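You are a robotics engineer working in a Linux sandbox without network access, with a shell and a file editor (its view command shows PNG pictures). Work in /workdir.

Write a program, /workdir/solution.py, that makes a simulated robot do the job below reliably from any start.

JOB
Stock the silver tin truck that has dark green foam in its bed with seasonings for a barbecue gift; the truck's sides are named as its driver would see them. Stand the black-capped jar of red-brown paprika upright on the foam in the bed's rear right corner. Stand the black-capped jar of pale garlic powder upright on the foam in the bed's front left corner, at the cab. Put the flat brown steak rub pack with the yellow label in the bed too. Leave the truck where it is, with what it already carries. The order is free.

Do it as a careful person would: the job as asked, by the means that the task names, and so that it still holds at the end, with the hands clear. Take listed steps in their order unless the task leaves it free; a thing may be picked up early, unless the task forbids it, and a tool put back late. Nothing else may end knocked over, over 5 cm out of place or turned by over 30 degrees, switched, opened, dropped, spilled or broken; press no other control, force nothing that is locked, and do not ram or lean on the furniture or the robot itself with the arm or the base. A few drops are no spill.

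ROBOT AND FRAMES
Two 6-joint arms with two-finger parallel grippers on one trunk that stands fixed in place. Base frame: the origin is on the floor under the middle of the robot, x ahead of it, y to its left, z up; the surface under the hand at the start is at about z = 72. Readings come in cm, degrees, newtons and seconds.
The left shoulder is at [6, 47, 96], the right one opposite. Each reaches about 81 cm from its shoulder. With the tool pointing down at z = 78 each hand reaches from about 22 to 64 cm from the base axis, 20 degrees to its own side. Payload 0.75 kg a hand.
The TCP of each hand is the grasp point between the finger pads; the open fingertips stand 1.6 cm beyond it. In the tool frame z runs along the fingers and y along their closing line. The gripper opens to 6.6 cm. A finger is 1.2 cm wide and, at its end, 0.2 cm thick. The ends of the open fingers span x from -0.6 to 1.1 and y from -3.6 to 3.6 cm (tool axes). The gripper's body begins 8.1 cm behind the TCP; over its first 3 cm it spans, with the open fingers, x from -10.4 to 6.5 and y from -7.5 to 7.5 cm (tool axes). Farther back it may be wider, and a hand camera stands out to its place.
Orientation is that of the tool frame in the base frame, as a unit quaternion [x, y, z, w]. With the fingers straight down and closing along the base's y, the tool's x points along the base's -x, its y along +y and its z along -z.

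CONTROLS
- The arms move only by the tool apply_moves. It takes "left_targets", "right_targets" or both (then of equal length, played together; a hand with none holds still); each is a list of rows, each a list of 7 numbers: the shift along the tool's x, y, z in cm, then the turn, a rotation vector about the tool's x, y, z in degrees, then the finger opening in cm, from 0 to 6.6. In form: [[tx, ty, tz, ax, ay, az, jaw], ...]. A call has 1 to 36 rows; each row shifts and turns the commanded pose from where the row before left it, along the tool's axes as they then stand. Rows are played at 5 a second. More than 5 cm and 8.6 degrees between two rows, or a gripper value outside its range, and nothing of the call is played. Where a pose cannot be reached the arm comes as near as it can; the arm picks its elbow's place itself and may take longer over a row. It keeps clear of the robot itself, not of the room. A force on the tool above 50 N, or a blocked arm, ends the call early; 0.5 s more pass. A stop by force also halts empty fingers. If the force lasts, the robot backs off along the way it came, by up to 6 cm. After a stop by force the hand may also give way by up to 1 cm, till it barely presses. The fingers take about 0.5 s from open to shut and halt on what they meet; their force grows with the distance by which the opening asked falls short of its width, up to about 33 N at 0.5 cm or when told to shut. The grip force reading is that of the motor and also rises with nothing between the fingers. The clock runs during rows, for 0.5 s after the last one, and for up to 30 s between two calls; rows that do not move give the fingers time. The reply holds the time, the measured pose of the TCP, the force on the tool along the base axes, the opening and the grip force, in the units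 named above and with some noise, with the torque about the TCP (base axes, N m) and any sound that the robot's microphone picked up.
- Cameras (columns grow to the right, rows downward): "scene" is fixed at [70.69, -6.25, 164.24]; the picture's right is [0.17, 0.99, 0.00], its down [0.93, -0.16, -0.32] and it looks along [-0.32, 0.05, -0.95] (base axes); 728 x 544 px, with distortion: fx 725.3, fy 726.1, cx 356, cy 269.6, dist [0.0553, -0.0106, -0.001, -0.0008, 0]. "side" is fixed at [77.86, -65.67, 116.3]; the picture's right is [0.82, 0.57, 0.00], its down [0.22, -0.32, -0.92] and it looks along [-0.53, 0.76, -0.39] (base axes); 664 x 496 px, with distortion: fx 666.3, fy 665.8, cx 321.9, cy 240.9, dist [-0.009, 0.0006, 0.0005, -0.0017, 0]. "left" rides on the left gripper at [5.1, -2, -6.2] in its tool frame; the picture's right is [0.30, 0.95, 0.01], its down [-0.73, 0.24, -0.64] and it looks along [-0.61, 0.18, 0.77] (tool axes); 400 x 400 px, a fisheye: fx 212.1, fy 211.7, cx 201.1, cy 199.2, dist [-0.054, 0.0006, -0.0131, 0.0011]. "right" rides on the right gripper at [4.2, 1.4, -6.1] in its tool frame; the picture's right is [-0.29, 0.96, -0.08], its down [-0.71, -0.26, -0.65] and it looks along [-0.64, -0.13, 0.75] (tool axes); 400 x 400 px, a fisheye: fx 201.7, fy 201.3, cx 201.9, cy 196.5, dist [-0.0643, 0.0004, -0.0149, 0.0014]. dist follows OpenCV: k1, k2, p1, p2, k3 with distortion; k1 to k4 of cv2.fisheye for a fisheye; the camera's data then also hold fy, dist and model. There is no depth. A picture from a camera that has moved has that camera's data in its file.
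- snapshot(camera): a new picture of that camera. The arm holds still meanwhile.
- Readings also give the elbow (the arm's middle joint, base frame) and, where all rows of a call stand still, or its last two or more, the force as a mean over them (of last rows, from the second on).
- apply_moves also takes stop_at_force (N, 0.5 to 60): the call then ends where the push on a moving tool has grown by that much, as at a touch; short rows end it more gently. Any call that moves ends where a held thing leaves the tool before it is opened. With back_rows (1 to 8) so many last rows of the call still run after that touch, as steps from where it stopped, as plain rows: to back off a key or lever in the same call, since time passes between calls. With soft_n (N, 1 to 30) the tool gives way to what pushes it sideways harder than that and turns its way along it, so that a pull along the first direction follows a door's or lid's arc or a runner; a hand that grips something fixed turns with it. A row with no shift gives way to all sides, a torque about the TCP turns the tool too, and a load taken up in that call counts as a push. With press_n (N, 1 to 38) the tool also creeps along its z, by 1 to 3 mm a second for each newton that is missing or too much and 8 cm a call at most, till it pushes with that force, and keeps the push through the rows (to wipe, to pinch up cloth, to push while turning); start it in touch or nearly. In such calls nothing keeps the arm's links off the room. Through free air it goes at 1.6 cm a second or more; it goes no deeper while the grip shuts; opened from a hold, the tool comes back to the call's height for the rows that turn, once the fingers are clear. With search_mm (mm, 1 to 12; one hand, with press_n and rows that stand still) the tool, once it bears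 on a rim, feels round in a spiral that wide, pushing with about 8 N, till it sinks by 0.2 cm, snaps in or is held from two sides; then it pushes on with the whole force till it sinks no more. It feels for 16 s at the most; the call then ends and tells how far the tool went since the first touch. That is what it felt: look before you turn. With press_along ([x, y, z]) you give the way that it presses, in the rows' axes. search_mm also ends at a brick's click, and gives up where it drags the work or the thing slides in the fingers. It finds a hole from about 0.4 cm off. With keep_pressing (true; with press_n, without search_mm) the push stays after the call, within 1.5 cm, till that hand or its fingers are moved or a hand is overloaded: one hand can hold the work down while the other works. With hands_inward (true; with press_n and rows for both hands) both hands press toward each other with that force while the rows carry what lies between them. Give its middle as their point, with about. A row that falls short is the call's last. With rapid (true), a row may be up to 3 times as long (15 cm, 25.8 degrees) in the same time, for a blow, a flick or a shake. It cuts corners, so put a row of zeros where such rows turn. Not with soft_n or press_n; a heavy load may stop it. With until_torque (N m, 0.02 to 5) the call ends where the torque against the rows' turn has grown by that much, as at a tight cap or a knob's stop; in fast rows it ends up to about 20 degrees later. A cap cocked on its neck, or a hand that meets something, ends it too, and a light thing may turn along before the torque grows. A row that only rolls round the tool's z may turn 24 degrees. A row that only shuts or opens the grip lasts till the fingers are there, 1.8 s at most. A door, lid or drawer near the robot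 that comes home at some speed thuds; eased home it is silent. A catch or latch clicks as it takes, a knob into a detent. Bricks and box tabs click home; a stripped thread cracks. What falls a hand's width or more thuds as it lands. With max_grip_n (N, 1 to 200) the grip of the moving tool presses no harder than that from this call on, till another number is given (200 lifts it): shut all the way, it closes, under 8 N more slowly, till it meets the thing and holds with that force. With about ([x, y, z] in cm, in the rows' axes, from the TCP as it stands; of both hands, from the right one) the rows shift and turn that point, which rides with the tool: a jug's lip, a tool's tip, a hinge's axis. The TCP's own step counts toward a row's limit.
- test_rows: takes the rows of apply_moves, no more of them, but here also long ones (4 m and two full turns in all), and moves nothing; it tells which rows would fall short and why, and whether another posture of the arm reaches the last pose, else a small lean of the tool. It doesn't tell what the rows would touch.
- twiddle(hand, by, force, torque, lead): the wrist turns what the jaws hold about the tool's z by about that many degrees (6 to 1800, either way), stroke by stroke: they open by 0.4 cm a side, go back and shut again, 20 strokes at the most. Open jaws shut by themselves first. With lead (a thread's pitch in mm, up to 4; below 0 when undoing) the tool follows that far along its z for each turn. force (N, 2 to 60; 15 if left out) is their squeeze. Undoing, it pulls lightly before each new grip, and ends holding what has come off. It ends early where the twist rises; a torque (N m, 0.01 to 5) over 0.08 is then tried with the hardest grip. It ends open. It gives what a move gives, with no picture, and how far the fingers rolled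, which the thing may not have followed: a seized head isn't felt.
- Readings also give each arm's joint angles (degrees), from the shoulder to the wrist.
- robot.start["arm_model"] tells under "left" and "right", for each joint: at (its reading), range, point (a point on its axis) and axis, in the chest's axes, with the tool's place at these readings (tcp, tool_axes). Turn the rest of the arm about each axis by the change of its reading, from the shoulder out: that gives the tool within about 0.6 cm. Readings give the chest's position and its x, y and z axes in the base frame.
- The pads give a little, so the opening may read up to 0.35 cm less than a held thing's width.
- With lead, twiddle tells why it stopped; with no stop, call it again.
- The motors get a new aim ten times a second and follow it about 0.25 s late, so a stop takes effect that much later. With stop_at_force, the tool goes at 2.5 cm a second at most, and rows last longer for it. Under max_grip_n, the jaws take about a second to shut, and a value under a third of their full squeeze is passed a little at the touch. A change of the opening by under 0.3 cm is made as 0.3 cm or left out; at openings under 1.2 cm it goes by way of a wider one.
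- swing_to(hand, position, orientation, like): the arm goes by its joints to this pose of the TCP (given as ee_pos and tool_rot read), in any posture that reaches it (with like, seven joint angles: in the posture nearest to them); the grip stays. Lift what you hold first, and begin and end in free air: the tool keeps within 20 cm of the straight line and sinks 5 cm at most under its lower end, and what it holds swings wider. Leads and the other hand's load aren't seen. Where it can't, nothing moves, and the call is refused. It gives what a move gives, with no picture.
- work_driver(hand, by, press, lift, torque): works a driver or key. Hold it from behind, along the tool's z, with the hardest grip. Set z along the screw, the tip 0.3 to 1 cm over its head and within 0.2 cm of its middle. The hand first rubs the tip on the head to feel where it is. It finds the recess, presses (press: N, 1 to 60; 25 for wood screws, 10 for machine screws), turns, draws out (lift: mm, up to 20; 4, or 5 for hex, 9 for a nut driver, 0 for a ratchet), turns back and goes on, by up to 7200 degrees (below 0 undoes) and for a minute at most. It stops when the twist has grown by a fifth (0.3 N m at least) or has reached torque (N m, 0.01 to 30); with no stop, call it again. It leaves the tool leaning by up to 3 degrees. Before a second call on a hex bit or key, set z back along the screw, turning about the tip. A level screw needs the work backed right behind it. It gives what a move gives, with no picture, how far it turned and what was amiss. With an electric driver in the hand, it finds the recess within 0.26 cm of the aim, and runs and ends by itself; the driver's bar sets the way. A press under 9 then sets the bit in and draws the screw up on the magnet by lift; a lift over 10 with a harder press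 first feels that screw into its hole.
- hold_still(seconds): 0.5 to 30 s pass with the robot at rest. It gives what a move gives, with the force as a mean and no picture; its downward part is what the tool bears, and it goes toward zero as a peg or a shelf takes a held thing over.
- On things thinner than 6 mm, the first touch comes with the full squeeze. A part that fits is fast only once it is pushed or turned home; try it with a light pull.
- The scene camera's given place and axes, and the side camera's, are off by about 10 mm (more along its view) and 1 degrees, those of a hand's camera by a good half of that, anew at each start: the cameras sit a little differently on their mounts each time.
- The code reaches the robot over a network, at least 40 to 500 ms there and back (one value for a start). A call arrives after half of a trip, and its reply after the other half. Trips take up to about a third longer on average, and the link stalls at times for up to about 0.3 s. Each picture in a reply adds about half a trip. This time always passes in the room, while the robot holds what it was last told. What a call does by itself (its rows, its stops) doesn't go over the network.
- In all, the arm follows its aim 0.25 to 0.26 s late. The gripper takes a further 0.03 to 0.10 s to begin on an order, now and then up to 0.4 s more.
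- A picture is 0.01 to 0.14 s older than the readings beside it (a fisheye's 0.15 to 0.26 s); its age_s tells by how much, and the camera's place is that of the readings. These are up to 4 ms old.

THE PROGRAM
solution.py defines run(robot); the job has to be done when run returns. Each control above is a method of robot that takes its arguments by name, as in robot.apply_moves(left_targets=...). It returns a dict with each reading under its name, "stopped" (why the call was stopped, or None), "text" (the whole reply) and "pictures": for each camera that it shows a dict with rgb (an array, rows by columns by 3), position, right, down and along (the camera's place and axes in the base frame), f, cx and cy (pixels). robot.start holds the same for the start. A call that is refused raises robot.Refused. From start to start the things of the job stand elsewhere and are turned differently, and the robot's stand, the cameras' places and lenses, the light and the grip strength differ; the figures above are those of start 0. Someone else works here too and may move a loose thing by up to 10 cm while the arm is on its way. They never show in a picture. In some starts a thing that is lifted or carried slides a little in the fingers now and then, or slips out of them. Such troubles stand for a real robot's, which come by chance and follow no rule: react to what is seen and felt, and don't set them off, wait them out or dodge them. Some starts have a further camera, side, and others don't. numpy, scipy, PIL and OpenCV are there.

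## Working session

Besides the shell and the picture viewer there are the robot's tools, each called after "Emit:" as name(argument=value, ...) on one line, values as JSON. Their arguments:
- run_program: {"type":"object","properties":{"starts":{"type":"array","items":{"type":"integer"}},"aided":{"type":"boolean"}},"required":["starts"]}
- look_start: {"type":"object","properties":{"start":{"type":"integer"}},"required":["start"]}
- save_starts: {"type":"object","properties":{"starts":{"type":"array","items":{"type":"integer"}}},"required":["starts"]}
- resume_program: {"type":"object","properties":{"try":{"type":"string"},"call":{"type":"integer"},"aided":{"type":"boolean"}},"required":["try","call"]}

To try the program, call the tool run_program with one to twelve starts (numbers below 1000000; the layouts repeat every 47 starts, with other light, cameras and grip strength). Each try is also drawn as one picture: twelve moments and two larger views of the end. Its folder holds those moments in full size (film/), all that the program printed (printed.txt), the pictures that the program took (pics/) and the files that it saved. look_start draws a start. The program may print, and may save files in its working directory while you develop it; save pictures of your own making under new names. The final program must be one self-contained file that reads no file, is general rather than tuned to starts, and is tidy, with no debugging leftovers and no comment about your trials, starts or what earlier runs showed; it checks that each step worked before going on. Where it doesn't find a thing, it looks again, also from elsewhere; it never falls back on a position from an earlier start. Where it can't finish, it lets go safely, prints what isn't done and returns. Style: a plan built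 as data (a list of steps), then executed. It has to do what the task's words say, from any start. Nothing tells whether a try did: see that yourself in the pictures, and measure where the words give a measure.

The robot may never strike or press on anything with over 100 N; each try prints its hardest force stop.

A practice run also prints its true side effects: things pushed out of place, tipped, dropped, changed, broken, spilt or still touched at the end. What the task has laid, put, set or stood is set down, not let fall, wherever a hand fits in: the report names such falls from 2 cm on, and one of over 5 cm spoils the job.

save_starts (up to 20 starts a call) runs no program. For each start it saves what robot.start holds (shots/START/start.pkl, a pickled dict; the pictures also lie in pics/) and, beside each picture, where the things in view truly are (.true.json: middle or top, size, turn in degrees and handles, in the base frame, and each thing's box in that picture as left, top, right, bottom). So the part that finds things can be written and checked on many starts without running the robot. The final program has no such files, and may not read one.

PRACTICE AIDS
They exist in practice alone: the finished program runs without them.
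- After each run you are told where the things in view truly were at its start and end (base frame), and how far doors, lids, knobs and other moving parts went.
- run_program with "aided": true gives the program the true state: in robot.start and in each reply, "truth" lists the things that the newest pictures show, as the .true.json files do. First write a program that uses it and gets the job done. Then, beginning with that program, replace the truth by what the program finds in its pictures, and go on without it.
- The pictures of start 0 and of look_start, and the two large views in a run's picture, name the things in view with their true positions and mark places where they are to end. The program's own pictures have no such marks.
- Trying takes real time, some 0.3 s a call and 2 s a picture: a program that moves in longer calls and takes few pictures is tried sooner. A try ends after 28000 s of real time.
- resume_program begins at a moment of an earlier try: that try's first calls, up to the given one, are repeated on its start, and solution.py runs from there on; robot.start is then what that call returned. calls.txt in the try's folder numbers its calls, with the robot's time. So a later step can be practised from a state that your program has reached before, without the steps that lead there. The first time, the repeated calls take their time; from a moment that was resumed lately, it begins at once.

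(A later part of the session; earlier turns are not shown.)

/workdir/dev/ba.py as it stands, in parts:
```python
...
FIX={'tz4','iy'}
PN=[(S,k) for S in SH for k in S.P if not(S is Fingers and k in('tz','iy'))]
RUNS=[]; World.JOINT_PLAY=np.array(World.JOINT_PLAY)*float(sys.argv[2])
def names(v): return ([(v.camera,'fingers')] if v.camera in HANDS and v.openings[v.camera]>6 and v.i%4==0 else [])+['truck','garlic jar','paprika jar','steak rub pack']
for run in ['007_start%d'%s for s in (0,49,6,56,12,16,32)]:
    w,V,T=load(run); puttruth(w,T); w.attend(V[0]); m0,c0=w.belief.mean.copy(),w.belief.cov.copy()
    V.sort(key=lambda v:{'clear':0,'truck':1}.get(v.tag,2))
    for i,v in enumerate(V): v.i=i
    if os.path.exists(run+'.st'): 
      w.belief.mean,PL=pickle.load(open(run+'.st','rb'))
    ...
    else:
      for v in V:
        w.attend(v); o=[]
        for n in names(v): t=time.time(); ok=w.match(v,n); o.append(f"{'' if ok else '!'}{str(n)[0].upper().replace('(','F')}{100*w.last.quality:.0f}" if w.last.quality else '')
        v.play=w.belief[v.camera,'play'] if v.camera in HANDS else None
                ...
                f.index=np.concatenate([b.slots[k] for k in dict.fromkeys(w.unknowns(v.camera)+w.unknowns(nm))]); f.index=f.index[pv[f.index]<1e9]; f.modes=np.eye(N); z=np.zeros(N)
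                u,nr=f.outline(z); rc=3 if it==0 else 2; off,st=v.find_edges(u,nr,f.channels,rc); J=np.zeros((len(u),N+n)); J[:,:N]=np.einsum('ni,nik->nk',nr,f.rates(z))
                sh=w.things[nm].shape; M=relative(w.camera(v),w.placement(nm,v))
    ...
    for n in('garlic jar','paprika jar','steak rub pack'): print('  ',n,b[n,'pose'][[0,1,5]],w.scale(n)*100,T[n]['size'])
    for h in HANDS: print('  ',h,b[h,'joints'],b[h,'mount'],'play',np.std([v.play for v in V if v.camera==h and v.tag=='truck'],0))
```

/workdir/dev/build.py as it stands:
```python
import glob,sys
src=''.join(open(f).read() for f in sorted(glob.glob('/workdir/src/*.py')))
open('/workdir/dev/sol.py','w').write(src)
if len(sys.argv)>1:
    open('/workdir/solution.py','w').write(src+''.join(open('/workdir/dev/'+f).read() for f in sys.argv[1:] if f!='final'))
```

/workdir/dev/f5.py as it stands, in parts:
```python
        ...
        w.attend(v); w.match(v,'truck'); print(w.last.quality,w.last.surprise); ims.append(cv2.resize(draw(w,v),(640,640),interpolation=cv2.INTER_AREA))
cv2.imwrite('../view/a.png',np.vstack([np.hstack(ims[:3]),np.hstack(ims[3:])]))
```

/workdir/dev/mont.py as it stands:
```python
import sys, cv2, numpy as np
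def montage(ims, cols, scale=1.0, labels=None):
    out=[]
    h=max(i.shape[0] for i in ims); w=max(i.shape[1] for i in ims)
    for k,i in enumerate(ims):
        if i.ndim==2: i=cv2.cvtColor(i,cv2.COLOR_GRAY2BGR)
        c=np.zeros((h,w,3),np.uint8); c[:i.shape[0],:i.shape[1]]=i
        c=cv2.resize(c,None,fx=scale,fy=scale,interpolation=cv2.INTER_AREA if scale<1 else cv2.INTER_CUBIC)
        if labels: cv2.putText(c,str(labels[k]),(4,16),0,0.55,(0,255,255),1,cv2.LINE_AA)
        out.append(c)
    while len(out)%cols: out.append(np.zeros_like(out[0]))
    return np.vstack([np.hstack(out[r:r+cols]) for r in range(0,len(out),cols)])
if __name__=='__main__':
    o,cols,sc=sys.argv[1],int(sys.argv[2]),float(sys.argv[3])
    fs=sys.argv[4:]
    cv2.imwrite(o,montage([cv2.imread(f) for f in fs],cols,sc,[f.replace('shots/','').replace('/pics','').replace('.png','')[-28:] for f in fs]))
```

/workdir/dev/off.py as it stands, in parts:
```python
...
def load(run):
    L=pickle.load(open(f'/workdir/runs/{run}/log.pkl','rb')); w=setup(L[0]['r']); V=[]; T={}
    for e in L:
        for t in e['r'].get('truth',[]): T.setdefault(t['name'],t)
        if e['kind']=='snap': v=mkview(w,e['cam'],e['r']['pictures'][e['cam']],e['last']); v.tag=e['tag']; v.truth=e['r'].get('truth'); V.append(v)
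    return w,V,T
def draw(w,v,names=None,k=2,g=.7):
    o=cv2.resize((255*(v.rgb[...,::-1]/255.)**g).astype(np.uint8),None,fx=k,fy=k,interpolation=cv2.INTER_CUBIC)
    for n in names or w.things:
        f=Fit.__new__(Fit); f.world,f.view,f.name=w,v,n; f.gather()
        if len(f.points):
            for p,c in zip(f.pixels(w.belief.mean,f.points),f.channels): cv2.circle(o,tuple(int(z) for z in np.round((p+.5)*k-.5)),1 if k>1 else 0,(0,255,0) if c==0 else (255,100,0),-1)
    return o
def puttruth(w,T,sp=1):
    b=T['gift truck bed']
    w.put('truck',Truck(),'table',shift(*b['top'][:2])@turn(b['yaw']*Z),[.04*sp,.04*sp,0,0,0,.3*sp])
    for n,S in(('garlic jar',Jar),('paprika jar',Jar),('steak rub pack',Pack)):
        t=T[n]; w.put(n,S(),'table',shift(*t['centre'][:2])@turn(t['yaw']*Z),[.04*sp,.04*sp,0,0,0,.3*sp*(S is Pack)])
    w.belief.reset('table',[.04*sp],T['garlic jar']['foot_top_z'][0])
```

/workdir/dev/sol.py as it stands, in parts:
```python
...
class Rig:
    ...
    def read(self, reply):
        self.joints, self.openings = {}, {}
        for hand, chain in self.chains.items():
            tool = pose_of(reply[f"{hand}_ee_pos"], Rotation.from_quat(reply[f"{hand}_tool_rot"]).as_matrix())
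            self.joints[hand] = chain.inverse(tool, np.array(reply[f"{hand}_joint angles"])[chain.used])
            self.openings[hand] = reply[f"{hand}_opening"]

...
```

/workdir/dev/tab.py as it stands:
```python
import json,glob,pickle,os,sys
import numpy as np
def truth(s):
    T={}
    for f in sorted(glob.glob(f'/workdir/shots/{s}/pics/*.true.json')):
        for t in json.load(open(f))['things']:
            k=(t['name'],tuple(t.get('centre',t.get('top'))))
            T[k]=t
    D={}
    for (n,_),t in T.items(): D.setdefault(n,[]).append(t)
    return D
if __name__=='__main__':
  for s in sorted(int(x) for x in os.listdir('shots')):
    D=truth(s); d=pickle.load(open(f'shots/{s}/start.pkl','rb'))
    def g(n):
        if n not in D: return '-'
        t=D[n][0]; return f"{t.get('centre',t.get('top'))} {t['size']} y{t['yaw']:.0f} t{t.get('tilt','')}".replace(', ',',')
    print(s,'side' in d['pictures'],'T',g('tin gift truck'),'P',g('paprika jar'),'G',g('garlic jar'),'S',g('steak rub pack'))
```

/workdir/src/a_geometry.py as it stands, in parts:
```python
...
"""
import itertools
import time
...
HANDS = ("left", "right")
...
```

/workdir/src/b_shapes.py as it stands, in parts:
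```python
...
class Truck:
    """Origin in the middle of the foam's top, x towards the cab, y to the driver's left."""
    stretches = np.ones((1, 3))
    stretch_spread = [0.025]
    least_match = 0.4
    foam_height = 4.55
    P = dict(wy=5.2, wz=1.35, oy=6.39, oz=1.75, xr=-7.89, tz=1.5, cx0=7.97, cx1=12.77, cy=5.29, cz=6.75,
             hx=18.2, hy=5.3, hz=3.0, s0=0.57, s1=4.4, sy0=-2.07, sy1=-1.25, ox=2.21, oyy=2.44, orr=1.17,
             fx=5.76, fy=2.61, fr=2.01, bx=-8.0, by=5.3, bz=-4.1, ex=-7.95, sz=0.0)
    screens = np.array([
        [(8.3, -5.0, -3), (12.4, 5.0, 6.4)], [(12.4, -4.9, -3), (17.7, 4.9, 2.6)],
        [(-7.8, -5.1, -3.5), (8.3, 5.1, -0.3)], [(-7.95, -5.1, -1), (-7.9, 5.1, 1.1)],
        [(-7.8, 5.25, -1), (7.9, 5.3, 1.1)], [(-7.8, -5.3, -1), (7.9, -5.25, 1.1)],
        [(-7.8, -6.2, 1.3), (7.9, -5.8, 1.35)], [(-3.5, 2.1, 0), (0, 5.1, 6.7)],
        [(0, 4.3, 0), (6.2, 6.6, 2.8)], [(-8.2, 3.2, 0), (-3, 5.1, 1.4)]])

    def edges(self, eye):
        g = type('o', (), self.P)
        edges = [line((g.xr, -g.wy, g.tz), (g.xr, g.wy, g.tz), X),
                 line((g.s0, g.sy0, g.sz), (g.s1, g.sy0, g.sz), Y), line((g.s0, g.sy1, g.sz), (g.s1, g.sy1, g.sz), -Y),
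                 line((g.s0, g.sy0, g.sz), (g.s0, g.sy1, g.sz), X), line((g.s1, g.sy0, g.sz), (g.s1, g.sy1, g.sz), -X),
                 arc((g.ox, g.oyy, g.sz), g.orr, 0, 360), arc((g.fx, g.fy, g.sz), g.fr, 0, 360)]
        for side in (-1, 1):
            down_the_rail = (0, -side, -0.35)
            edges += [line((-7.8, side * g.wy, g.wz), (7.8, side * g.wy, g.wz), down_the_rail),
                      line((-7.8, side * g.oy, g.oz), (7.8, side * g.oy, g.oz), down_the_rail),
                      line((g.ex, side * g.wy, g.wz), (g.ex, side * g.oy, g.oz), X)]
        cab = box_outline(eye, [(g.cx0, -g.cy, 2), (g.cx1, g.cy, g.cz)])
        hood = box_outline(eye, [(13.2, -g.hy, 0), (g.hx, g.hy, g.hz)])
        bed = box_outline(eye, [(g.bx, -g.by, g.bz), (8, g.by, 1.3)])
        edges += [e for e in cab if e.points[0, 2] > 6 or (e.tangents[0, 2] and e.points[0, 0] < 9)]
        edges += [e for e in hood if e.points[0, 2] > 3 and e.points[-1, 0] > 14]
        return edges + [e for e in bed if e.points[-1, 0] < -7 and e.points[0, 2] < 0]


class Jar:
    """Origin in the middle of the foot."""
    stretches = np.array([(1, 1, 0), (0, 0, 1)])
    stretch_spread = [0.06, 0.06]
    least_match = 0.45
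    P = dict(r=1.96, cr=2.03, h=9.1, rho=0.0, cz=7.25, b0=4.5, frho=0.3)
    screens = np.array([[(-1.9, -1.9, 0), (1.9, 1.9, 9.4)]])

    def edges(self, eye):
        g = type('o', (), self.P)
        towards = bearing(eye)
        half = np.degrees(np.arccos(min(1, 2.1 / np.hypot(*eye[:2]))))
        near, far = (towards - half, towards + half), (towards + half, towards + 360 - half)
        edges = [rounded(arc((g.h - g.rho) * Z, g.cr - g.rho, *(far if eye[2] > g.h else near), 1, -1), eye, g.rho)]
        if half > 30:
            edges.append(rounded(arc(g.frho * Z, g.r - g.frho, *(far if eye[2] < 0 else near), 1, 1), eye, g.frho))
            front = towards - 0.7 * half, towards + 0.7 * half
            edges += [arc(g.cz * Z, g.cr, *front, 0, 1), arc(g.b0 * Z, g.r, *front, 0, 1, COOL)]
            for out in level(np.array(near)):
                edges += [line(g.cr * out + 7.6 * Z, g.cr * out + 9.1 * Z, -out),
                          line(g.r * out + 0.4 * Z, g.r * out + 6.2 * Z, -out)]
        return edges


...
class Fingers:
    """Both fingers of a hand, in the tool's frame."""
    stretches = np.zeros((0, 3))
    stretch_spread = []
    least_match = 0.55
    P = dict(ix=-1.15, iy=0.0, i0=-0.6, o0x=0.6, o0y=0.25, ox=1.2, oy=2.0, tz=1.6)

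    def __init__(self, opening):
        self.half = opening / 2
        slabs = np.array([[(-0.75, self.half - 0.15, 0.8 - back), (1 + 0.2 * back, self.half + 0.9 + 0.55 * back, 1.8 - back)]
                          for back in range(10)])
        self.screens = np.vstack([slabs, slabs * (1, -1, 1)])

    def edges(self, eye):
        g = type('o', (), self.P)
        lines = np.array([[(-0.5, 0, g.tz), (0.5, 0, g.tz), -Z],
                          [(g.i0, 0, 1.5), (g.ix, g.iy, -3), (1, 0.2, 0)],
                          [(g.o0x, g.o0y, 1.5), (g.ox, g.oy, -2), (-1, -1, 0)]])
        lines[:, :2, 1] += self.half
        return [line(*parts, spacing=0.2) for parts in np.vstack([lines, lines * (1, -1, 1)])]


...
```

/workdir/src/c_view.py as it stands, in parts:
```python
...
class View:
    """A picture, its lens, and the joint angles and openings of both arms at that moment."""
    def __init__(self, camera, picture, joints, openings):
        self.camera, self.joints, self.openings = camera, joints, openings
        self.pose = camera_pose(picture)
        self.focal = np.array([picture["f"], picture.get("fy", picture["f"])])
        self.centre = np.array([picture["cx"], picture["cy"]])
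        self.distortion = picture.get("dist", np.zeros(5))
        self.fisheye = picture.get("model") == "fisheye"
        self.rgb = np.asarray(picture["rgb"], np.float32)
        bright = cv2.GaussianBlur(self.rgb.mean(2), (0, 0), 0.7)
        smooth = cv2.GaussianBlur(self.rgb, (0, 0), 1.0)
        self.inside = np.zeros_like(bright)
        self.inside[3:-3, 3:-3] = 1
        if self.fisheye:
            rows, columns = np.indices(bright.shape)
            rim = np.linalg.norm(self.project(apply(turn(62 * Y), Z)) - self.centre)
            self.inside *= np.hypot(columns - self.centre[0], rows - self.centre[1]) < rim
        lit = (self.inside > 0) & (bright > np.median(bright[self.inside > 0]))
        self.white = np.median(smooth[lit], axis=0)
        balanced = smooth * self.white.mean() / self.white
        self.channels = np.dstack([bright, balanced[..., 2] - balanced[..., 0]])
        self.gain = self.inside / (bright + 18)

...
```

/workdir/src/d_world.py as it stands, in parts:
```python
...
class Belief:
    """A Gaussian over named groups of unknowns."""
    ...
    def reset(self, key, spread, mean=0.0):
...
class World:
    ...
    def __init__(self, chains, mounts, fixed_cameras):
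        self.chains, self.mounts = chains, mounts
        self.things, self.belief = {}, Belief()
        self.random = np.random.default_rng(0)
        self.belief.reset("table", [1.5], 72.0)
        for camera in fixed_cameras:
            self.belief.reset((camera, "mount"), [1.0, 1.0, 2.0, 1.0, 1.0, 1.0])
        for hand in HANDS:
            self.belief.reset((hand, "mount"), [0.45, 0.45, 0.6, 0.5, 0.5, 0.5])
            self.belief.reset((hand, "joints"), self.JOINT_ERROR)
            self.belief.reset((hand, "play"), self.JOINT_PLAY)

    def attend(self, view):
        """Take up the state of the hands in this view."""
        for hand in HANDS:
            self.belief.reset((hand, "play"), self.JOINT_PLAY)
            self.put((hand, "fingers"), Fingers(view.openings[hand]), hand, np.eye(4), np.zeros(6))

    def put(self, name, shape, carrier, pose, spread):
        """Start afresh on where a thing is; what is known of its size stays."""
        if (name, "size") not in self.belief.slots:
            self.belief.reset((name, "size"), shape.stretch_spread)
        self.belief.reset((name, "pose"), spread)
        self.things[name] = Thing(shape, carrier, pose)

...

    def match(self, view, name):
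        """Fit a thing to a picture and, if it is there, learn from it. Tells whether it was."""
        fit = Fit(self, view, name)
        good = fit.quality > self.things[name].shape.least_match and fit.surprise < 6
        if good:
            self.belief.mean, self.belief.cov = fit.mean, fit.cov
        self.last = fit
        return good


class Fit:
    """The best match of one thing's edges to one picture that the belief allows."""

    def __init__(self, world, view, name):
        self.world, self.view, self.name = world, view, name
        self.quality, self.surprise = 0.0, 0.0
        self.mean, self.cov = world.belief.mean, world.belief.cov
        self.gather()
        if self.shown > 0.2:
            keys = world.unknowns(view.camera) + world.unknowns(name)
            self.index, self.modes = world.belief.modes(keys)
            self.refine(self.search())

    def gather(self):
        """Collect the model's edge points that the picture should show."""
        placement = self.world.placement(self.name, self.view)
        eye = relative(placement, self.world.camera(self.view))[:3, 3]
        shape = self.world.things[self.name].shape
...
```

View /workdir/view/a.png

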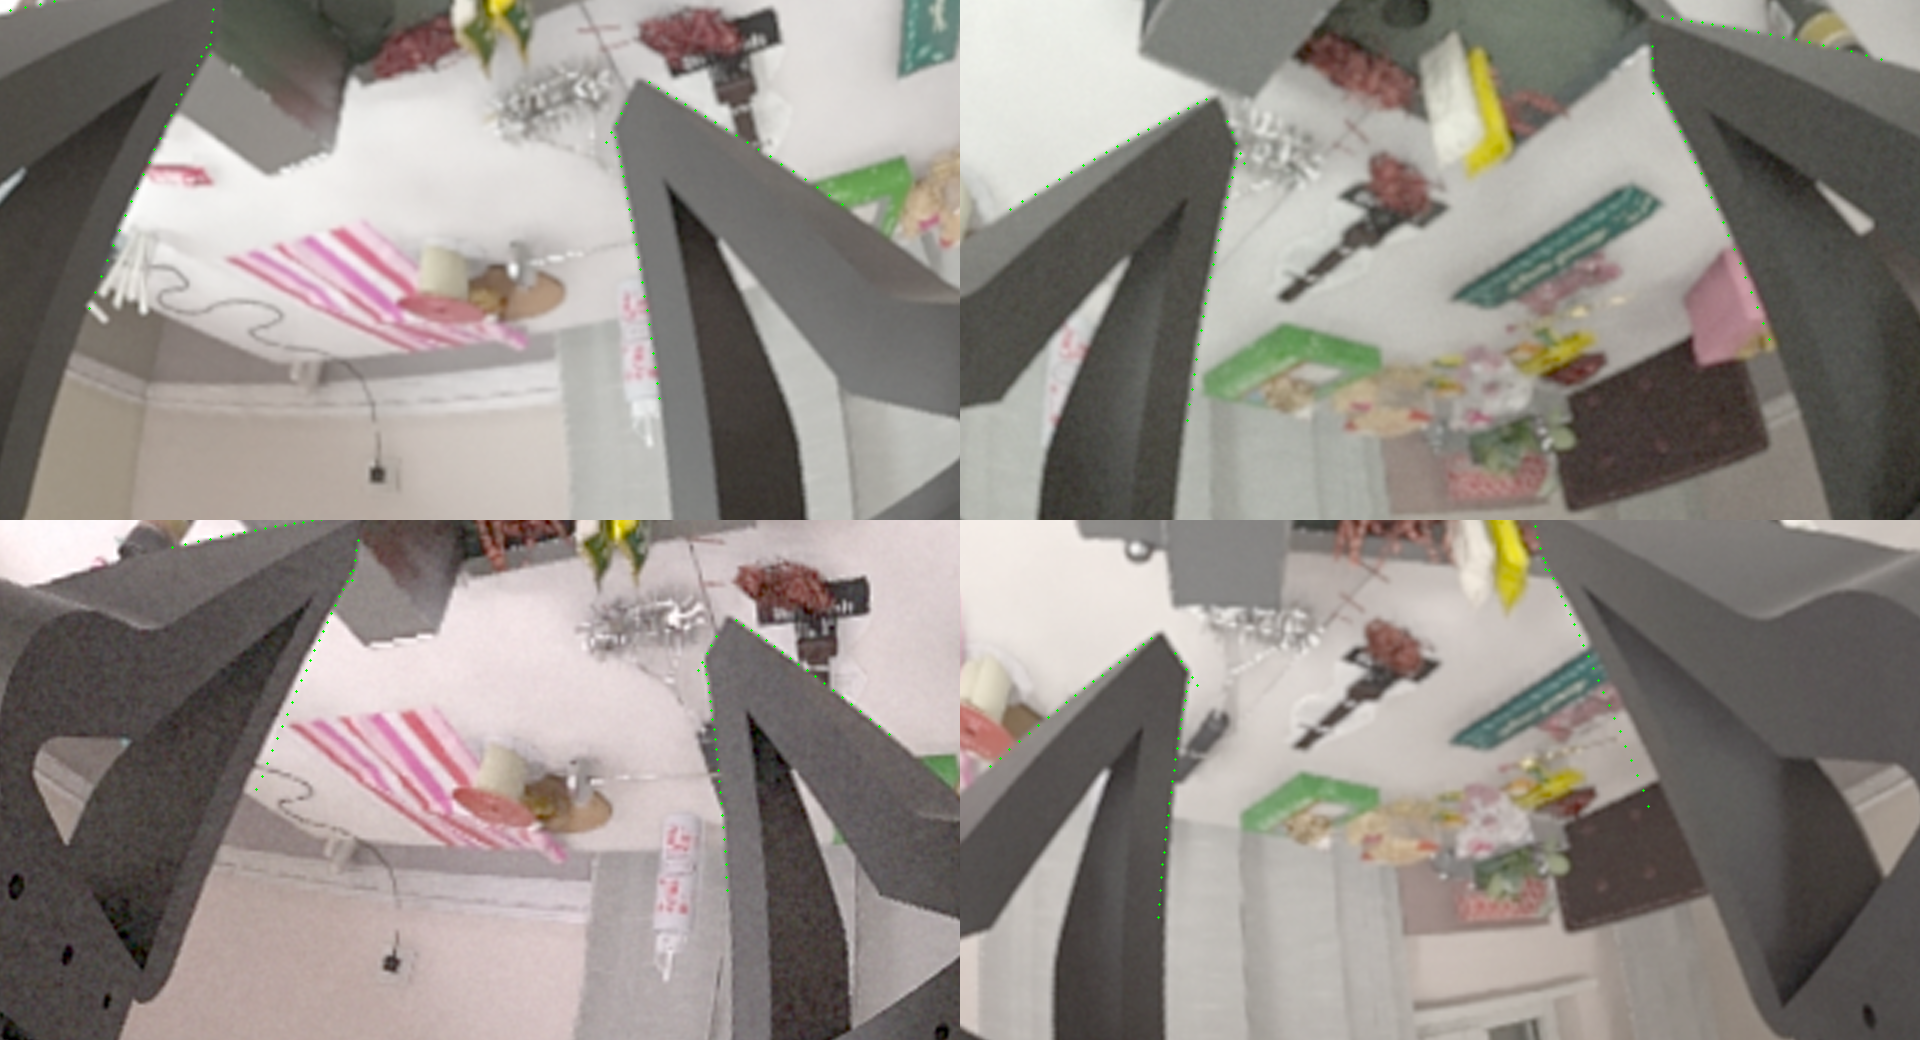

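```bash
cd /workdir && python3 - <<'E'
s=open('src/b_shapes.py').read()
s=s.replace("if e.points[0, 2] > 3 and e.points[-1, 0] > 14","if e.points[0, 2] > 2 and e.points[-1, 0] > 14")
s=s.replace("[(-0.5, 0, g.tz), (0.5, 0, g.tz), -Z]","[(-0.1, 0, g.tz), (0.7, 0, g.tz), -Z]")
s=s.replace("P = dict(ix=-1.15, iy=0.0, i0=-0.6, o0x=0.6, o0y=0.25, ox=1.2, oy=2.0, tz=1.6)","P = dict(ix=-1.06, iy=0.0, i0=-0.2, o0x=0.9, o0y=0.1, ox=1.6, oy=1.6, tz=1.6)")
import re
a=s.index("    P = dict(wy="); b=s.index("    screens = np.array([\n")
s=s[:a]+"    P = {'wy': 5.28, 'wz': 1.21, 'oy': 6.47, 'oz': 1.63, 'xr': -8.03, 'tz': 1.27, 'cx0': 8.05, 'cx1': 12.89, 'cy': 5.35, 'cz': 6.7, 'hx': 18.2, 'hy': 5.2, 'hz': 3.1, 's0': 0.57, 's1': 4.44, 'sy0': -2.11, 'sy1': -1.28, 'ox': 2.22, 'oyy': 2.46, 'orr': 1.17, 'fx': 5.84, 'fy': 2.67, 'fr': 2.07, 'bx': -8.17, 'by': 5.39, 'bz': -4.3, 'ex': -8.13, 'sz': -0.1}\n"+s[b:]
s=s.replace("P = dict(r=1.96, cr=2.03, h=9.1, rho=0.0, cz=7.25, b0=4.5, frho=0.3)","P = dict(r=1.96, cr=2.02, h=9.0, rho=-0.1, cz=7.2, b0=4.46, frho=0.34)")
open('src/b_shapes.py','w').write(s)
s=open('src/c_view.py').read()
s=s.replace("self.camera, self.joints, self.openings = camera, joints, openings","self.camera, self.picture, self.joints, self.openings = camera, picture, joints, openings")
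open('src/c_view.py','w').write(s)
s=open('src/d_world.py').read()
a=s.index("    def match(self"); b=s.index("class Fit:")
s=s[:a]+'''    def match(self, view, name):
        """Fit a thing to a picture and learn from it. Gives the quality, or 0 if it is not there."""
        self.attend(view)
        fit = self.last = Fit(self, view, name)
        if fit.quality < self.things[name].shape.least_match or fit.surprise > 6:
            return 0.0
        self.belief.mean, self.belief.cov = fit.mean, fit.cov
        return fit.quality

    def calibrate(self, views):
        """Match a hand's fingers, then the truck in that order of its views which explains them best."""
        view = views[0]
        brightest = dict(view.picture, rgb=np.max([other.rgb for other in views], axis=0))
        self.match(View(view.camera, brightest, view.joints, view.openings), (view.camera, "fingers"))
        self.fq = self.last.quality
        before, outcomes = self.belief, []
        for first in range(len(views)):
            self.belief = copy.deepcopy(before)
            qualities = [self.match(view, "truck") for view in views[first:] + views[:first]]
            outcomes.append((np.mean(qualities), self.belief))
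        self.oq = [o[0] for o in outcomes]
        quality, self.belief = max(outcomes, key=lambda outcome: outcome[0])
        self.current = None
        return quality


'''+s[b:]
s=s.replace('''        """Take up the state of the hands in this view."""
        for hand in HANDS:
            self.belief.reset((hand, "play"), self.JOINT_PLAY)
            self.put((hand, "fingers"), Fingers(view.openings[hand]), hand, np.eye(4), np.zeros(6))
''','''        """Take up the state of the hands in this view."""
        if view is not self.current:
            self.current = view
            for hand in HANDS:
                self.belief.reset((hand, "play"), self.JOINT_PLAY)
                self.put((hand, "fingers"), Fingers(view.openings[hand]), hand, np.eye(4), np.zeros(6))
''')
s=s.replace("self.things, self.belief = {}, Belief()","self.things, self.belief, self.current = {}, Belief(), None")
open('src/d_world.py','w').write(s)
s=open('src/a_geometry.py').read()
s=s.replace("import itertools","import copy\nimport itertools")
open('src/a_geometry.py','w').write(s)
s=open('dev/ba.py').read()
s=s.replace("""    else:
      for v in V:
""","""    else:
      for h in HANDS: w.calibrate([v for v in V if v.camera==h and v.tag=='truck']); print(h,round(w.fq,2),np.array(w.oq))
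      w.belief.cov=w.belief.cov*9
      for v in V:
""")
s=s.replace("    for i,v in enumerate(V): v.i=i\n","""    for h in HANDS:
        vs=[v for v in V if v.camera==h and v.tag=='truck']; v=vs[0]; v=View(h,dict(v.picture,rgb=np.max([o.rgb for o in vs],0)),v.joints,v.openings); v.tag='F'; V.append(v)
    for i,v in enumerate(V): v.i=i
""")
s=s.replace("def names(v): return ([(v.camera,'fingers')] if v.camera in HANDS and v.openings[v.camera]>6 and v.i%4==0 else [])+","def names(v): return [(v.camera,'fingers')] if v.tag=='F' else ")
open('dev/ba.py','w').write(s)
E
cd dev; rm -f *.st shape.pkl; python3 build.py;  OMP_NUM_THREADS=1 python3 ba.py 8 1 2>&1 | grep -v '^   [gps]'
```

```text
left 0.72 [0.71 0.72 0.72 0.71 0.71]
right 0.75 [0.73 0.75 0.7  0.72 0.71]
sT72G71P79S63 sT75G83P88S47 lT56G82S78 rT65P93 lT72P93 lT81 lT67P76 lT68 lT80P86 rT74G49 rT71 rT65G66 rT82 rT71G91 lT66G64 lT55G89!P34 lT55G75!P40 rT67G76P76 rP80 rP60 rT64G77S46 rT60S78 rT59S68 l!F43 rF80
left 0.84 [0.75 0.74 0.73 0.75 0.75]
right 0.83 [0.67 0.63 0.68 0.67 0.67]
sT76G82P81S58 sT56!G13!P27!S13 lT77G84 rP81 lT80G78P80S75 lT82S95 lT70P67S70 lT64G100S69 lT77P91S61 rT71G100S57 rT67S61 rT66G93S70 rT64G79P88S65 rT68G90P64S46 lT69G92S97 lT73G82P71 lT72G76P77 rT54P73 rP55 rP50 rT69G95S57 rT63G88P71S94 rT70G93S81 lF84 rF81
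left 0.89 [0.78 0.77 0.77 0.78 0.78]
right 0.8 [0.58 0.69 0.58 0.71 0.57]
sT76G75P68S54 sT49!G41!P39!S4 lT74G61 rP100 lT82!G43P96S91 lT77 lT71P83 lT70G77 lT76P83 rT78G75 rT61 rT65G73 rT71 rT65G55 lT69G67 lT65G83P69 lT63G64P73 rT70!P30!S11 r!P86!S23 r!P67 rT60G81!P32S41 rP100S74 rP98S55 lF68 rF62
left 0.83 [0.76 0.74 0.75 0.75 0.74]
right 0.95 [0.7  0.68 0.69 0.68 0.69]
sT69G70P51S57 sT73G96P63S98 lT65G93 rT53P94 lT78S94 lT82P92S96 lT66P66 lT69 lT81P82 rT68 rT85G94 rT68G91 rT65!P31 rT67!P20 lG92 lT54G97 lT56G91 rT71G76P85S74 rP71 rP58 rG84P87S86 rT55P89S86 rT56P84S68 lF77 rF92
left 0.68 [0.83 0.82 0.83 0.82 0.82]
right 0.87 [0.68 0.68 0.68 0.68 0.69]
sT72G60P68S68 sT69G69P89S54 lT68G76 rP76 lT81G52P100S62 lT85S90 lT78P93 lT81G84 lT88P93 rT70G70P80 rT56G100 rT62G80 rT77P67 rT69P88!S16 lT68G66 lT76G96P84 lT79G85P84 rT55P61S71 rP65 rP57 rT51G75P72S53 rP79S51 rP78!S27 lF72 rF76
left 0.87 [0.8  0.8  0.8  0.79 0.8 ]
right 0.95 [0.68 0.68 0.66 0.7  0.69]
sT77G75P77S73 sT84G99P71S99 lT64G86P69 rT54P57S73 lT82 lT79P59S40 lT73P54S86 lT78 lT88S50 rT74G92 rT83G93 rT51G95 rT78 rT67G90 lT54G82 lT70G83P60S58 lT66G64P59S56 rT56G85P52S60 r!P38S67 r!P38S59 rT66G84P48S70 rP59S65 r!P43S71 lF89 rF98
left 1.0 [0.77 0.77 0.76 0.78 0.77]
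right 0.75 [0.73 0.34 0.73 0.74 0.73]
sT71G74P58S53 sT79G75P50S80 lT71G75 r!P44 lT76!S32 lT79!P36 lT79P83S68 lT68 lT87S69 rT72 rT61 rT72G57 rT75 rT81!G40 lT63G71 lT65G78P46!S36 lT59G62P47!S14 rT62!P39 rP50 r!P32 rT69G74!P13S84 rT93G87!P33S64 rS45 lF82 rF72
0 0.126 {'Truck': 0.59, 'Jar': 0.6, 'Pack': 0.54, 'Fingers': 0.65}
1 0.089 {'Truck': 0.64, 'Jar': 0.65, 'Pack': 0.59, 'Fingers': 0.66}
2 0.062 {'Truck': 0.65, 'Jar': 0.65, 'Pack': 0.6, 'Fingers': 0.64}
3 0.038 {'Truck': 0.65, 'Jar': 0.66, 'Pack': 0.6, 'Fingers': 0.62}
4 0.027 {'Truck': 0.65, 'Jar': 0.66, 'Pack': 0.6, 'Fingers': 0.62}
5 0.025 {'Truck': 0.65, 'Jar': 0.67, 'Pack': 0.61, 'Fingers': 0.61}
6 0.018 {'Truck': 0.65, 'Jar': 0.67, 'Pack': 0.61, 'Fingers': 0.61}
7 0.014 {'Truck': 0.65, 'Jar': 0.68, 'Pack': 0.61, 'Fingers': 0.6}
{'wy': 5.29, 'wz': 1.25, 'oy': 6.49, 'oz': 1.66, 'xr': -8.07, 'tz': 1.29, 'cx0': 8.07, 'cx1': 12.93, 'cy': 5.36, 'cz': 6.74, 'hx': 18.35, 'hy': 5.26, 'hz': 2.76, 's0': 0.57, 's1': 4.46, 'sy0': -2.11, 'sy1': -1.27, 'ox': 2.22, 'oyy': 2.47, 'orr': 1.17, 'fx': 5.86, 'fy': 2.69, 'fr': 2.08, 'bx': -8.22, 'by': 5.41, 'bz': -4.3, 'ex': -8.16, 'sz': -0.13}
{'r': 1.9, 'cr': 1.95, 'h': 9.21, 'rho': -0.07, 'cz': 7.36, 'b0': 4.56, 'frho': 0.36}
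{'w': 1.76, 't': 0.51, 'h': 7.77, 'rho': 0.11, 'fw': 1.77, 'ft': 0.16, 'fh': 8.47}
{'ix': -1.02, 'iy': 0.0, 'i0': -0.13, 'o0x': 0.97, 'o0y': -0.06, 'ox': 1.7, 'oy': 1.43, 'tz': 1.6}
007_start0 table [72.05] 72.0 foam 76.61 76.6 [15.6, 10.1] [0.1] [-0.02  0.08  0.    0.    0.   -0.42]
   left [ 0.15 -0.58  0.63  1.   -1.84  1.47] [-0.02 -0.59  0.1  -0.95 -0.27 -0.06] play [0.01 0.02 0.02 0.1  0.12 0.06]
   right [ 0.6  -0.22  0.48 -1.22 -1.15 -0.32] [-0.16  0.34  0.42 -0.69  0.35 -0.25] play [0.02 0.01 0.   0.03 0.06 0.05]
007_start49 table [70.53] 70.5 foam 74.94 74.9 [15.1, 9.8] [-3.] [ 0.    0.01  0.    0.    0.   -0.29]
   left [-0.5  -0.23  0.14  1.84 -0.31  1.7 ] [-0.09  0.57 -0.94 -0.   -0.75 -0.23] play [0.03 0.01 0.01 0.06 0.04 0.05]
   right [-0.17  0.26 -0.22  0.33  0.17  1.27] [-0.12  0.38 -0.94 -0.   -0.12  0.73] play [0.02 0.02 0.01 0.07 0.04 0.06]
007_start6 table [73.9] 73.9 foam 78.52 78.5 [15.8, 10.2] [1.6] [ 0.06  0.    0.    0.    0.   -0.4 ]
   left [-0.65 -0.98  1.38  3.64 -2.87  7.84] [ 0.17 -0.09  0.05  0.05 -0.32  0.75] play [0.03 0.03 0.04 0.12 0.11 0.07]
   right [ 0.75  0.7  -0.8  -3.33  1.67  1.67] [ 0.55 -0.23  0.72  0.38 -0.13  0.27] play [0.02 0.02 0.02 0.02 0.13 0.08]
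007_start56 table [72.] 72.0 foam 76.53 76.6 [15.5, 10.0] [-0.3] [ 0.03 -0.03  0.    0.    0.   -0.34]
   left [ 0.25  0.32 -0.41 -1.57  1.23 -1.87] [-0.76 -0.14 -0.58  0.56  0.39  0.2 ] play [0.02 0.03 0.02 0.05 0.11 0.08]
   right [ 0.72 -0.08  0.3  -1.54 -0.98 -1.52] [-0.23  0.34  0.82 -0.05  0.05  0.61] play [0.01 0.02 0.01 0.06 0.03 0.06]
007_start12 table [72.94] 72.9 foam 77.52 77.5 [15.7, 10.1] [0.9] [-0.07  0.04  0.    0.    0.   -0.07]
   left [-1.81  0.6  -0.94  3.51  2.69 -3.88] [-0.07  0.    0.36  0.11  0.04 -0.18] play [0.03 0.03 0.04 0.05 0.12 0.08]
   right [-0.21 -0.31  0.13  1.19 -0.42  1.39] [-0.43  0.71 -0.5  -0.76 -0.51 -0.11] play [0.01 0.01 0.01 0.04 0.04 0.06]
007_start16 table [71.33] 71.3 foam 75.86 75.9 [15.5, 10.0] [-0.6] [ 0.01  0.03  0.    0.    0.   -0.06]
   left [-0.26  0.52 -0.84 -0.13  1.93 -4.38] [ 0.47  0.52  0.42  0.06 -0.27  0.02] play [0.02 0.02 0.01 0.06 0.08 0.05]
   right [-1.42  0.22 -0.6   3.39  1.51 -2.54] [-0.58  0.6   0.57 -0.07 -0.01  0.12] play [0.02 0.01 0.01 0.07 0.05 0.03]
007_start32 table [72.73] 72.7 foam 77.29 77.3 [15.6, 10.1] [0.3] [-0.02  0.03  0.    0.    0.   -0.15]
   left [ 0.45 -0.54  1.27  0.52 -2.81  4.05] [ 0.09  0.2   0.72 -0.7   0.24 -0.15] play [0.03 0.03 0.03 0.07 0.13 0.11]
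   right [ 1.13  0.22 -0.1  -2.78 -0.56 -2.32] [ 0.7   0.16  0.08 -0.1  -0.18  0.  ] play [0.02 0.03 0.01 0.04 0.04 0.05]
```

```bash
cd /workdir/dev && cat > f6.py <<'E'
from off import *
for S,P in zip([Truck,Jar,Pack,Fingers],pickle.load(open('shape.pkl','rb'))): S.P.update(P)
ims=[]
for s,h in ((0,'left'),(6,'left'),(49,'left'),(32,'right'),(12,'left'),(6,'right')):
    run='007_start%d'%s
    w,V,T=load(run); puttruth(w,T); w.attend(V[0]); w.belief.mean,_=pickle.load(open(run+'.st','rb'))
    vs=[v for v in V if v.camera==h and v.tag=='truck']; v=vs[0]; v=View(h,dict(v.picture,rgb=np.max([o.rgb for o in vs],0)),v.joints,v.openings); w.attend(v); print([o.openings[h] for o in vs])
    ims.append(draw(w,v,[(h,'fingers')],k=3,g=.5)[400:860,120:1080])
cv2.imwrite('../view/a.png',montage(ims,2))
E
OMP_NUM_THREADS=1 python3 f6.py
```

```text
[6.6, 6.6, 6.6, 6.6, 6.6]
[6.6, 6.6, 6.6, 6.6, 6.6]
[6.61, 6.61, 6.61, 6.61, 6.61]
[6.59, 6.59, 6.59, 6.59, 6.59]
[6.59, 6.59, 6.59, 6.59, 6.59]
[6.6, 6.6, 6.6, 6.6, 6.6]
```

View /workdir/view/a.png

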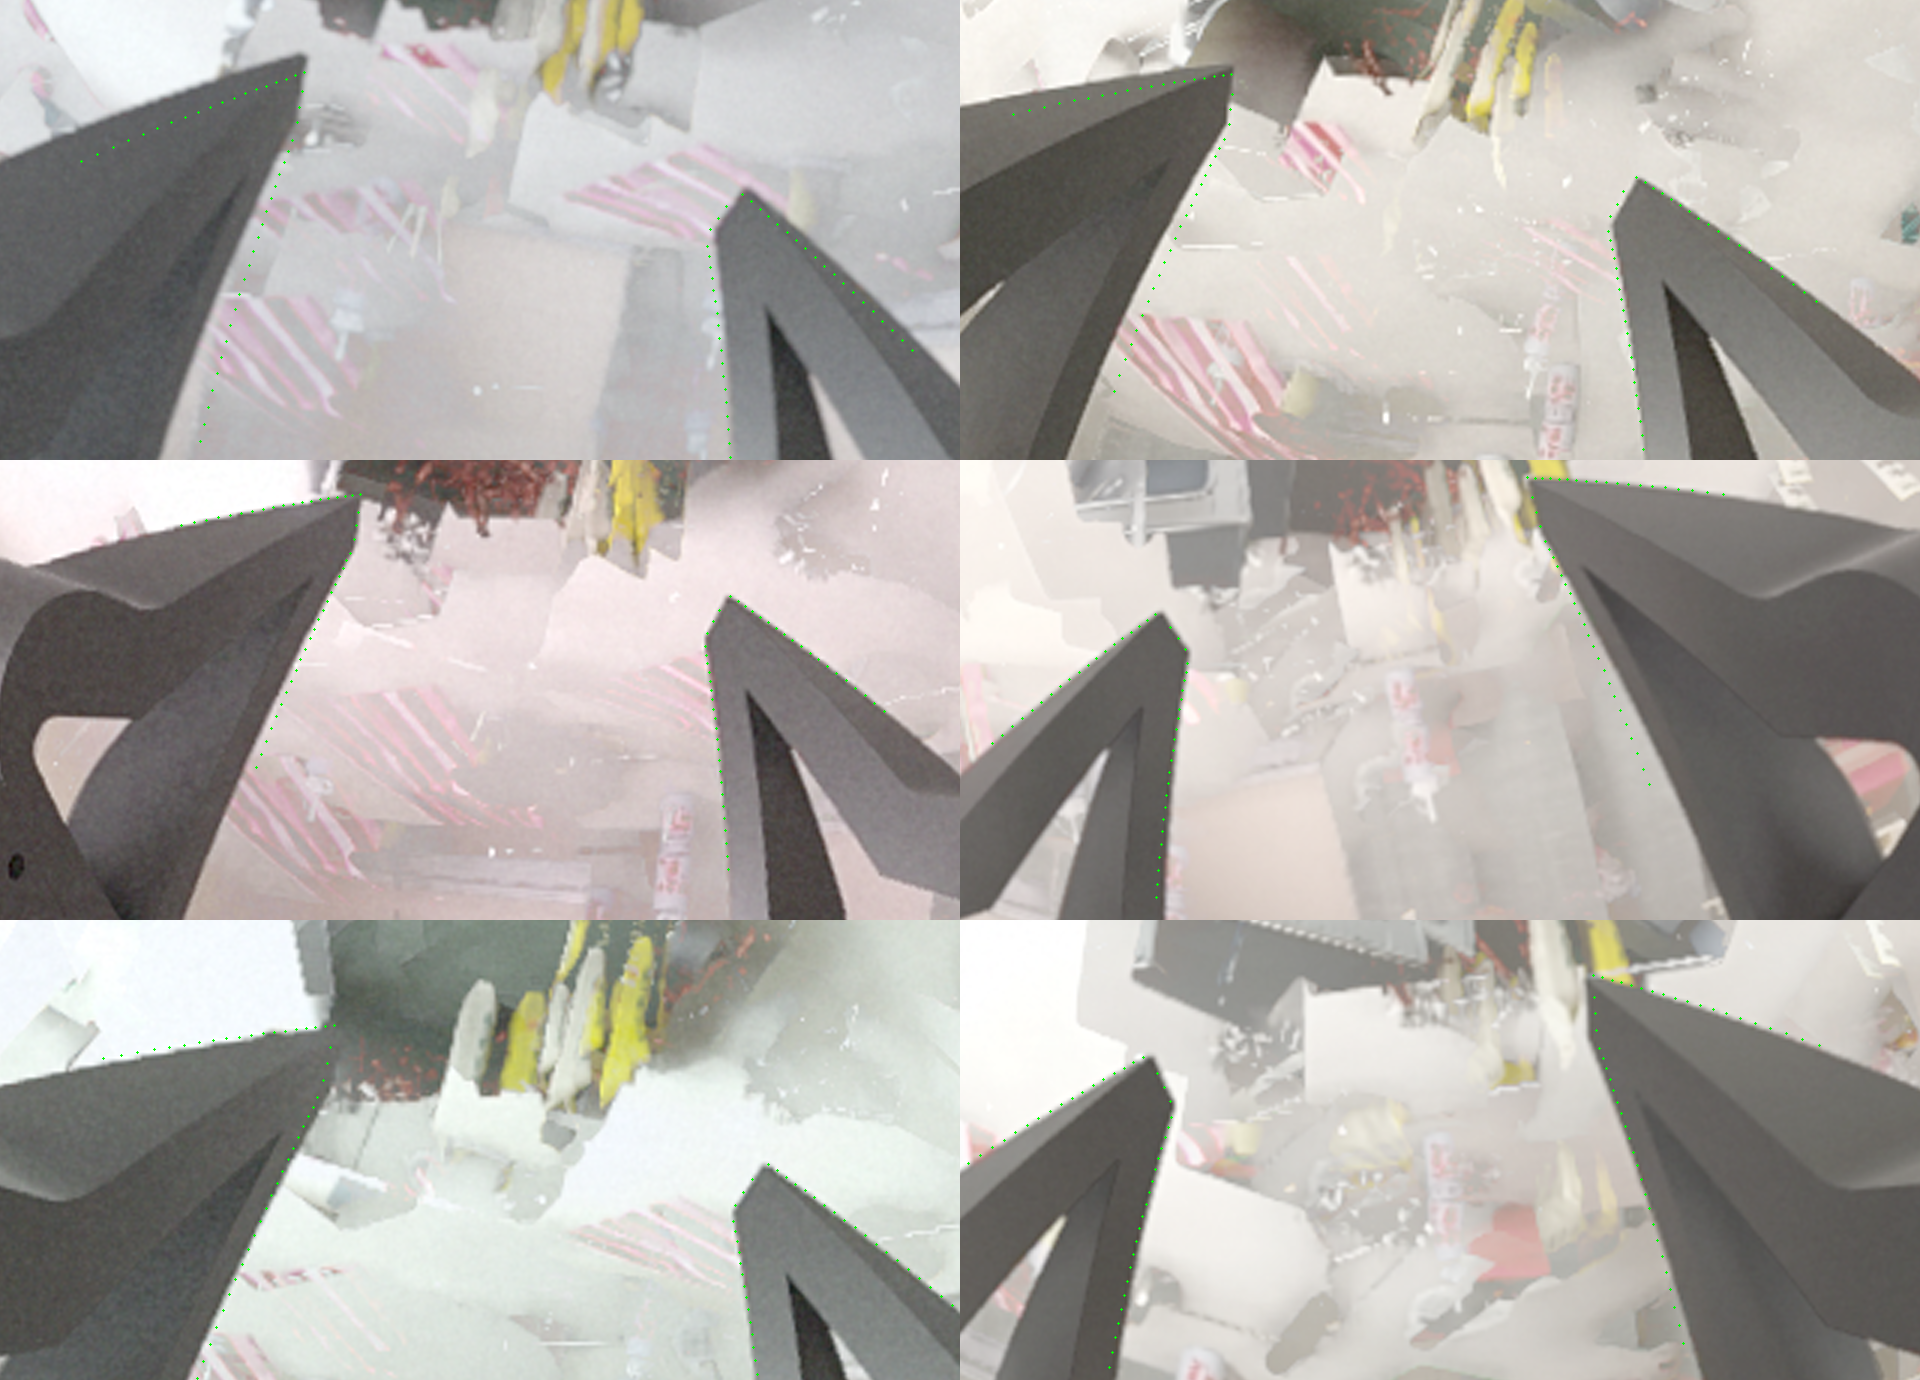

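```bash
cd /workdir && python3 - <<'E'
s=open('src/b_shapes.py').read()
s=s.replace("oy=1.6, tz=1.6)","oy=1.6, tz=1.6, dy=0.0)").replace("lines[:, :2, 1] += self.half","lines[:, :2, 1] += self.half + g.dy")
open('src/b_shapes.py','w').write(s)
s=open('dev/ba.py').read()
s=s.replace("k in('tz','iy')","k in('tz',)").replace("rc=3 if it==0 else 2;","rc=(3 if it==0 else 2)+3*(v.tag=='F' and it<7);")
open('dev/ba.py','w').write(s)
E
cd dev; python3 build.py;  OMP_NUM_THREADS=1 python3 ba.py 10 1 2>&1 | grep -v '^   [lr]' | tail -36; cat > f7.py <<'E'
import pickle,numpy as np
np.set_printoptions(suppress=True,linewidth=200,precision=2)
R=pickle.load(open('res.pkl','rb'))
r=np.vstack(R['Truck'])
D={}
for x in R['Truck']:
    for o in np.unique(x[:,5]):
        e=x[x[:,5]==o]
        key=int(o) if o<13 else tuple(np.where(np.ptp(e[:,:3],axis=0)<.01,e[0,:3].round(0),99).astype(int).tolist())
        if len(e)>2: D.setdefault(key,[]).append(e)
for k,e in D.items():
    m=np.array([np.average(x[:,3]*x[:,6]/205,weights=x[:,4]+1e-6) for x in e if x[0,6]<50]); e=np.vstack(e); print(k,len(e),'str %.2f inl %.2f  off %.3f sd %.3f'%(e[:,4].mean(),(e[:,4]*(abs(e[:,3])<1)).mean(),m.mean(),m.std()))
E
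python3 f7.py
```

```text
6 0.024 {'Truck': 0.66, 'Jar': 0.69, 'Pack': 0.62, 'Fingers': 0.8}
7 0.023 {'Truck': 0.66, 'Jar': 0.69, 'Pack': 0.62, 'Fingers': 0.81}
8 0.022 {'Truck': 0.66, 'Jar': 0.69, 'Pack': 0.62, 'Fingers': 0.76}
9 0.017 {'Truck': 0.66, 'Jar': 0.69, 'Pack': 0.62, 'Fingers': 0.75}
{'wy': 5.29, 'wz': 1.24, 'oy': 6.49, 'oz': 1.66, 'xr': -8.07, 'tz': 1.29, 'cx0': 8.08, 'cx1': 12.92, 'cy': 5.36, 'cz': 6.75, 'hx': 18.35, 'hy': 5.22, 'hz': 2.77, 's0': 0.57, 's1': 4.46, 'sy0': -2.12, 'sy1': -1.28, 'ox': 2.23, 'oyy': 2.47, 'orr': 1.17, 'fx': 5.86, 'fy': 2.69, 'fr': 2.08, 'bx': -8.23, 'by': 5.42, 'bz': -4.3, 'ex': -8.16, 'sz': -0.14}
{'r': 1.9, 'cr': 1.95, 'h': 9.23, 'rho': -0.05, 'cz': 7.37, 'b0': 4.56, 'frho': 0.36}
{'w': 1.76, 't': 0.52, 'h': 7.76, 'rho': 0.11, 'fw': 1.77, 'ft': 0.16, 'fh': 8.45}
{'ix': -1.65, 'iy': 0.42, 'i0': -0.07, 'o0x': 0.99, 'o0y': 0.01, 'ox': 1.73, 'oy': 1.43, 'tz': 1.6, 'dy': -0.03}
007_start0 table [72.06] 72.0 foam 76.61 76.6 [15.6, 10.1] [0.1] [-0.02  0.08  0.    0.    0.   -0.41]
   garlic jar [0.03 0.02 0.  ] [103.35 103.35  98.47] [4.0, 4.0, 8.9]
   paprika jar [-0.03 -0.06  0.  ] [94.75 94.75 91.32] [3.7, 3.7, 8.2]
   steak rub pack [-0.01  0.04 -0.05] [ 95.8  100.   100.23] [3.6, 1.2, 8.7]
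007_start49 table [70.52] 70.5 foam 74.93 74.9 [15.1, 9.8] [-3.] [ 0.    0.01  0.    0.    0.   -0.28]
   garlic jar [-0.03 -0.    0.  ] [99.78 99.78 95.89] [3.9, 3.9, 8.7]
   paprika jar [-0.02  0.02  0.  ] [91.02 91.02 88.69] [3.6, 3.6, 8.0]
   steak rub pack [-0.03  0.01  0.03] [100.89 100.    96.55] [3.7, 1.2, 8.4]
007_start6 table [73.91] 73.9 foam 78.53 78.5 [15.8, 10.2] [1.6] [ 0.06 -0.    0.    0.    0.   -0.41]
   garlic jar [0.03 0.05 0.  ] [104.18 104.18 100.81] [4.1, 4.1, 9.0]
   paprika jar [0.02 0.06 0.  ] [95.99 95.99 93.11] [3.8, 3.8, 8.4]
   steak rub pack [ 0.04 -0.02  0.01] [102.59 100.    99.09] [3.8, 1.2, 8.6]
007_start56 table [71.99] 72.0 foam 76.53 76.6 [15.5, 10.0] [-0.3] [ 0.03 -0.03  0.    0.    0.   -0.37]
   garlic jar [0.12 0.07 0.  ] [103.63 103.63  97.54] [4.0, 4.0, 8.9]
   paprika jar [0.01 0.03 0.  ] [106.34 106.34 102.32] [4.1, 4.1, 9.2]
   steak rub pack [0.02 0.06 0.14] [101.49 100.    98.79] [3.7, 1.2, 8.5]
007_start12 table [72.94] 72.9 foam 77.53 77.5 [15.7, 10.1] [0.8] [-0.07  0.04  0.    0.    0.   -0.07]
   garlic jar [-0.07 -0.07  0.  ] [104.96 104.96  99.11] [4.1, 4.1, 9.0]
   paprika jar [0.04 0.07 0.  ] [106.6  106.6  102.91] [4.2, 4.2, 9.2]
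   steak rub pack [-0.04 -0.02 -0.18] [101.02 100.   102.36] [3.8, 1.2, 8.9]
007_start16 table [71.34] 71.3 foam 75.87 75.9 [15.5, 10.0] [-0.5] [ 0.01  0.04  0.    0.    0.   -0.07]
   garlic jar [ 0.05 -0.05  0.  ] [103.67 103.67  97.74] [4.0, 4.0, 8.9]
   paprika jar [-0.02 -0.03  0.  ] [97.56 97.56 94.84] [3.8, 3.8, 8.5]
   steak rub pack [-0.04 -0.07 -0.29] [103.32 100.   103.36] [3.8, 1.2, 9.0]
007_start32 table [72.72] 72.7 foam 77.28 77.3 [15.6, 10.1] [0.2] [-0.02  0.03  0.    0.    0.   -0.14]
   garlic jar [0.05 0.03 0.  ] [102.8  102.8   99.31] [4.0, 4.0, 8.9]
   paprika jar [0.02 0.04 0.  ] [ 93.39  93.39 119.68] [3.8, 3.8, 8.3]
   steak rub pack [-0.    0.08  0.26] [ 93.81 100.   105.11] [3.6, 1.2, 9.1]
0 2477 str 0.97 inl 0.85  off -0.017 sd 0.064
1 1137 str 0.98 inl 0.98  off 0.006 sd 0.026
2 1147 str 0.95 inl 0.92  off 0.003 sd 0.069
3 321 str 0.95 inl 0.94  off -0.009 sd 0.077
4 294 str 0.90 inl 0.89  off -0.001 sd 0.072
5 2108 str 0.90 inl 0.81  off -0.003 sd 0.044
6 3142 str 0.74 inl 0.59  off -0.001 sd 0.085
7 5093 str 0.87 inl 0.83  off 0.016 sd 0.094
8 5051 str 0.85 inl 0.76  off -0.001 sd 0.043
9 333 str 0.90 inl 0.73  off -0.049 sd 0.116
10 829 str 0.99 inl 0.96  off -0.005 sd 0.033
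11 1388 str 0.74 inl 0.65  off 0.008 sd 0.056
12 216 str 0.76 inl 0.62  off -0.049 sd 0.143
(99, -5, 7) 247 str 0.80 inl 0.70  off -0.001 sd 0.099
(13, 99, 7) 1732 str 0.79 inl 0.67  off 0.004 sd 0.073
(8, -5, 99) 654 str 0.43 inl 0.29  off -0.179 sd 0.159
(99, -5, 3) 139 str 0.63 inl 0.35  off -0.032 sd 0.159
(18, 99, 3) 1223 str 0.89 inl 0.81  off -0.007 sd 0.095
(-8, 5, 99) 747 str 0.44 inl 0.24  off 0.006 sd 0.172
(8, 99, 7) 1292 str 0.60 inl 0.46  off -0.008 sd 0.102
(8, 5, 99) 853 str 0.97 inl 0.94  off 0.015 sd 0.029
(99, 5, 7) 1175 str 0.89 inl 0.61  off -0.053 sd 0.126
(99, 5, 3) 645 str 0.80 inl 0.66  off 0.007 sd 0.074
(-8, -5, 99) 886 str 0.53 inl 0.33  off -0.037 sd 0.130
(-8, 99, -4) 1406 str 0.45 inl 0.25  off 0.063 sd 0.145
```

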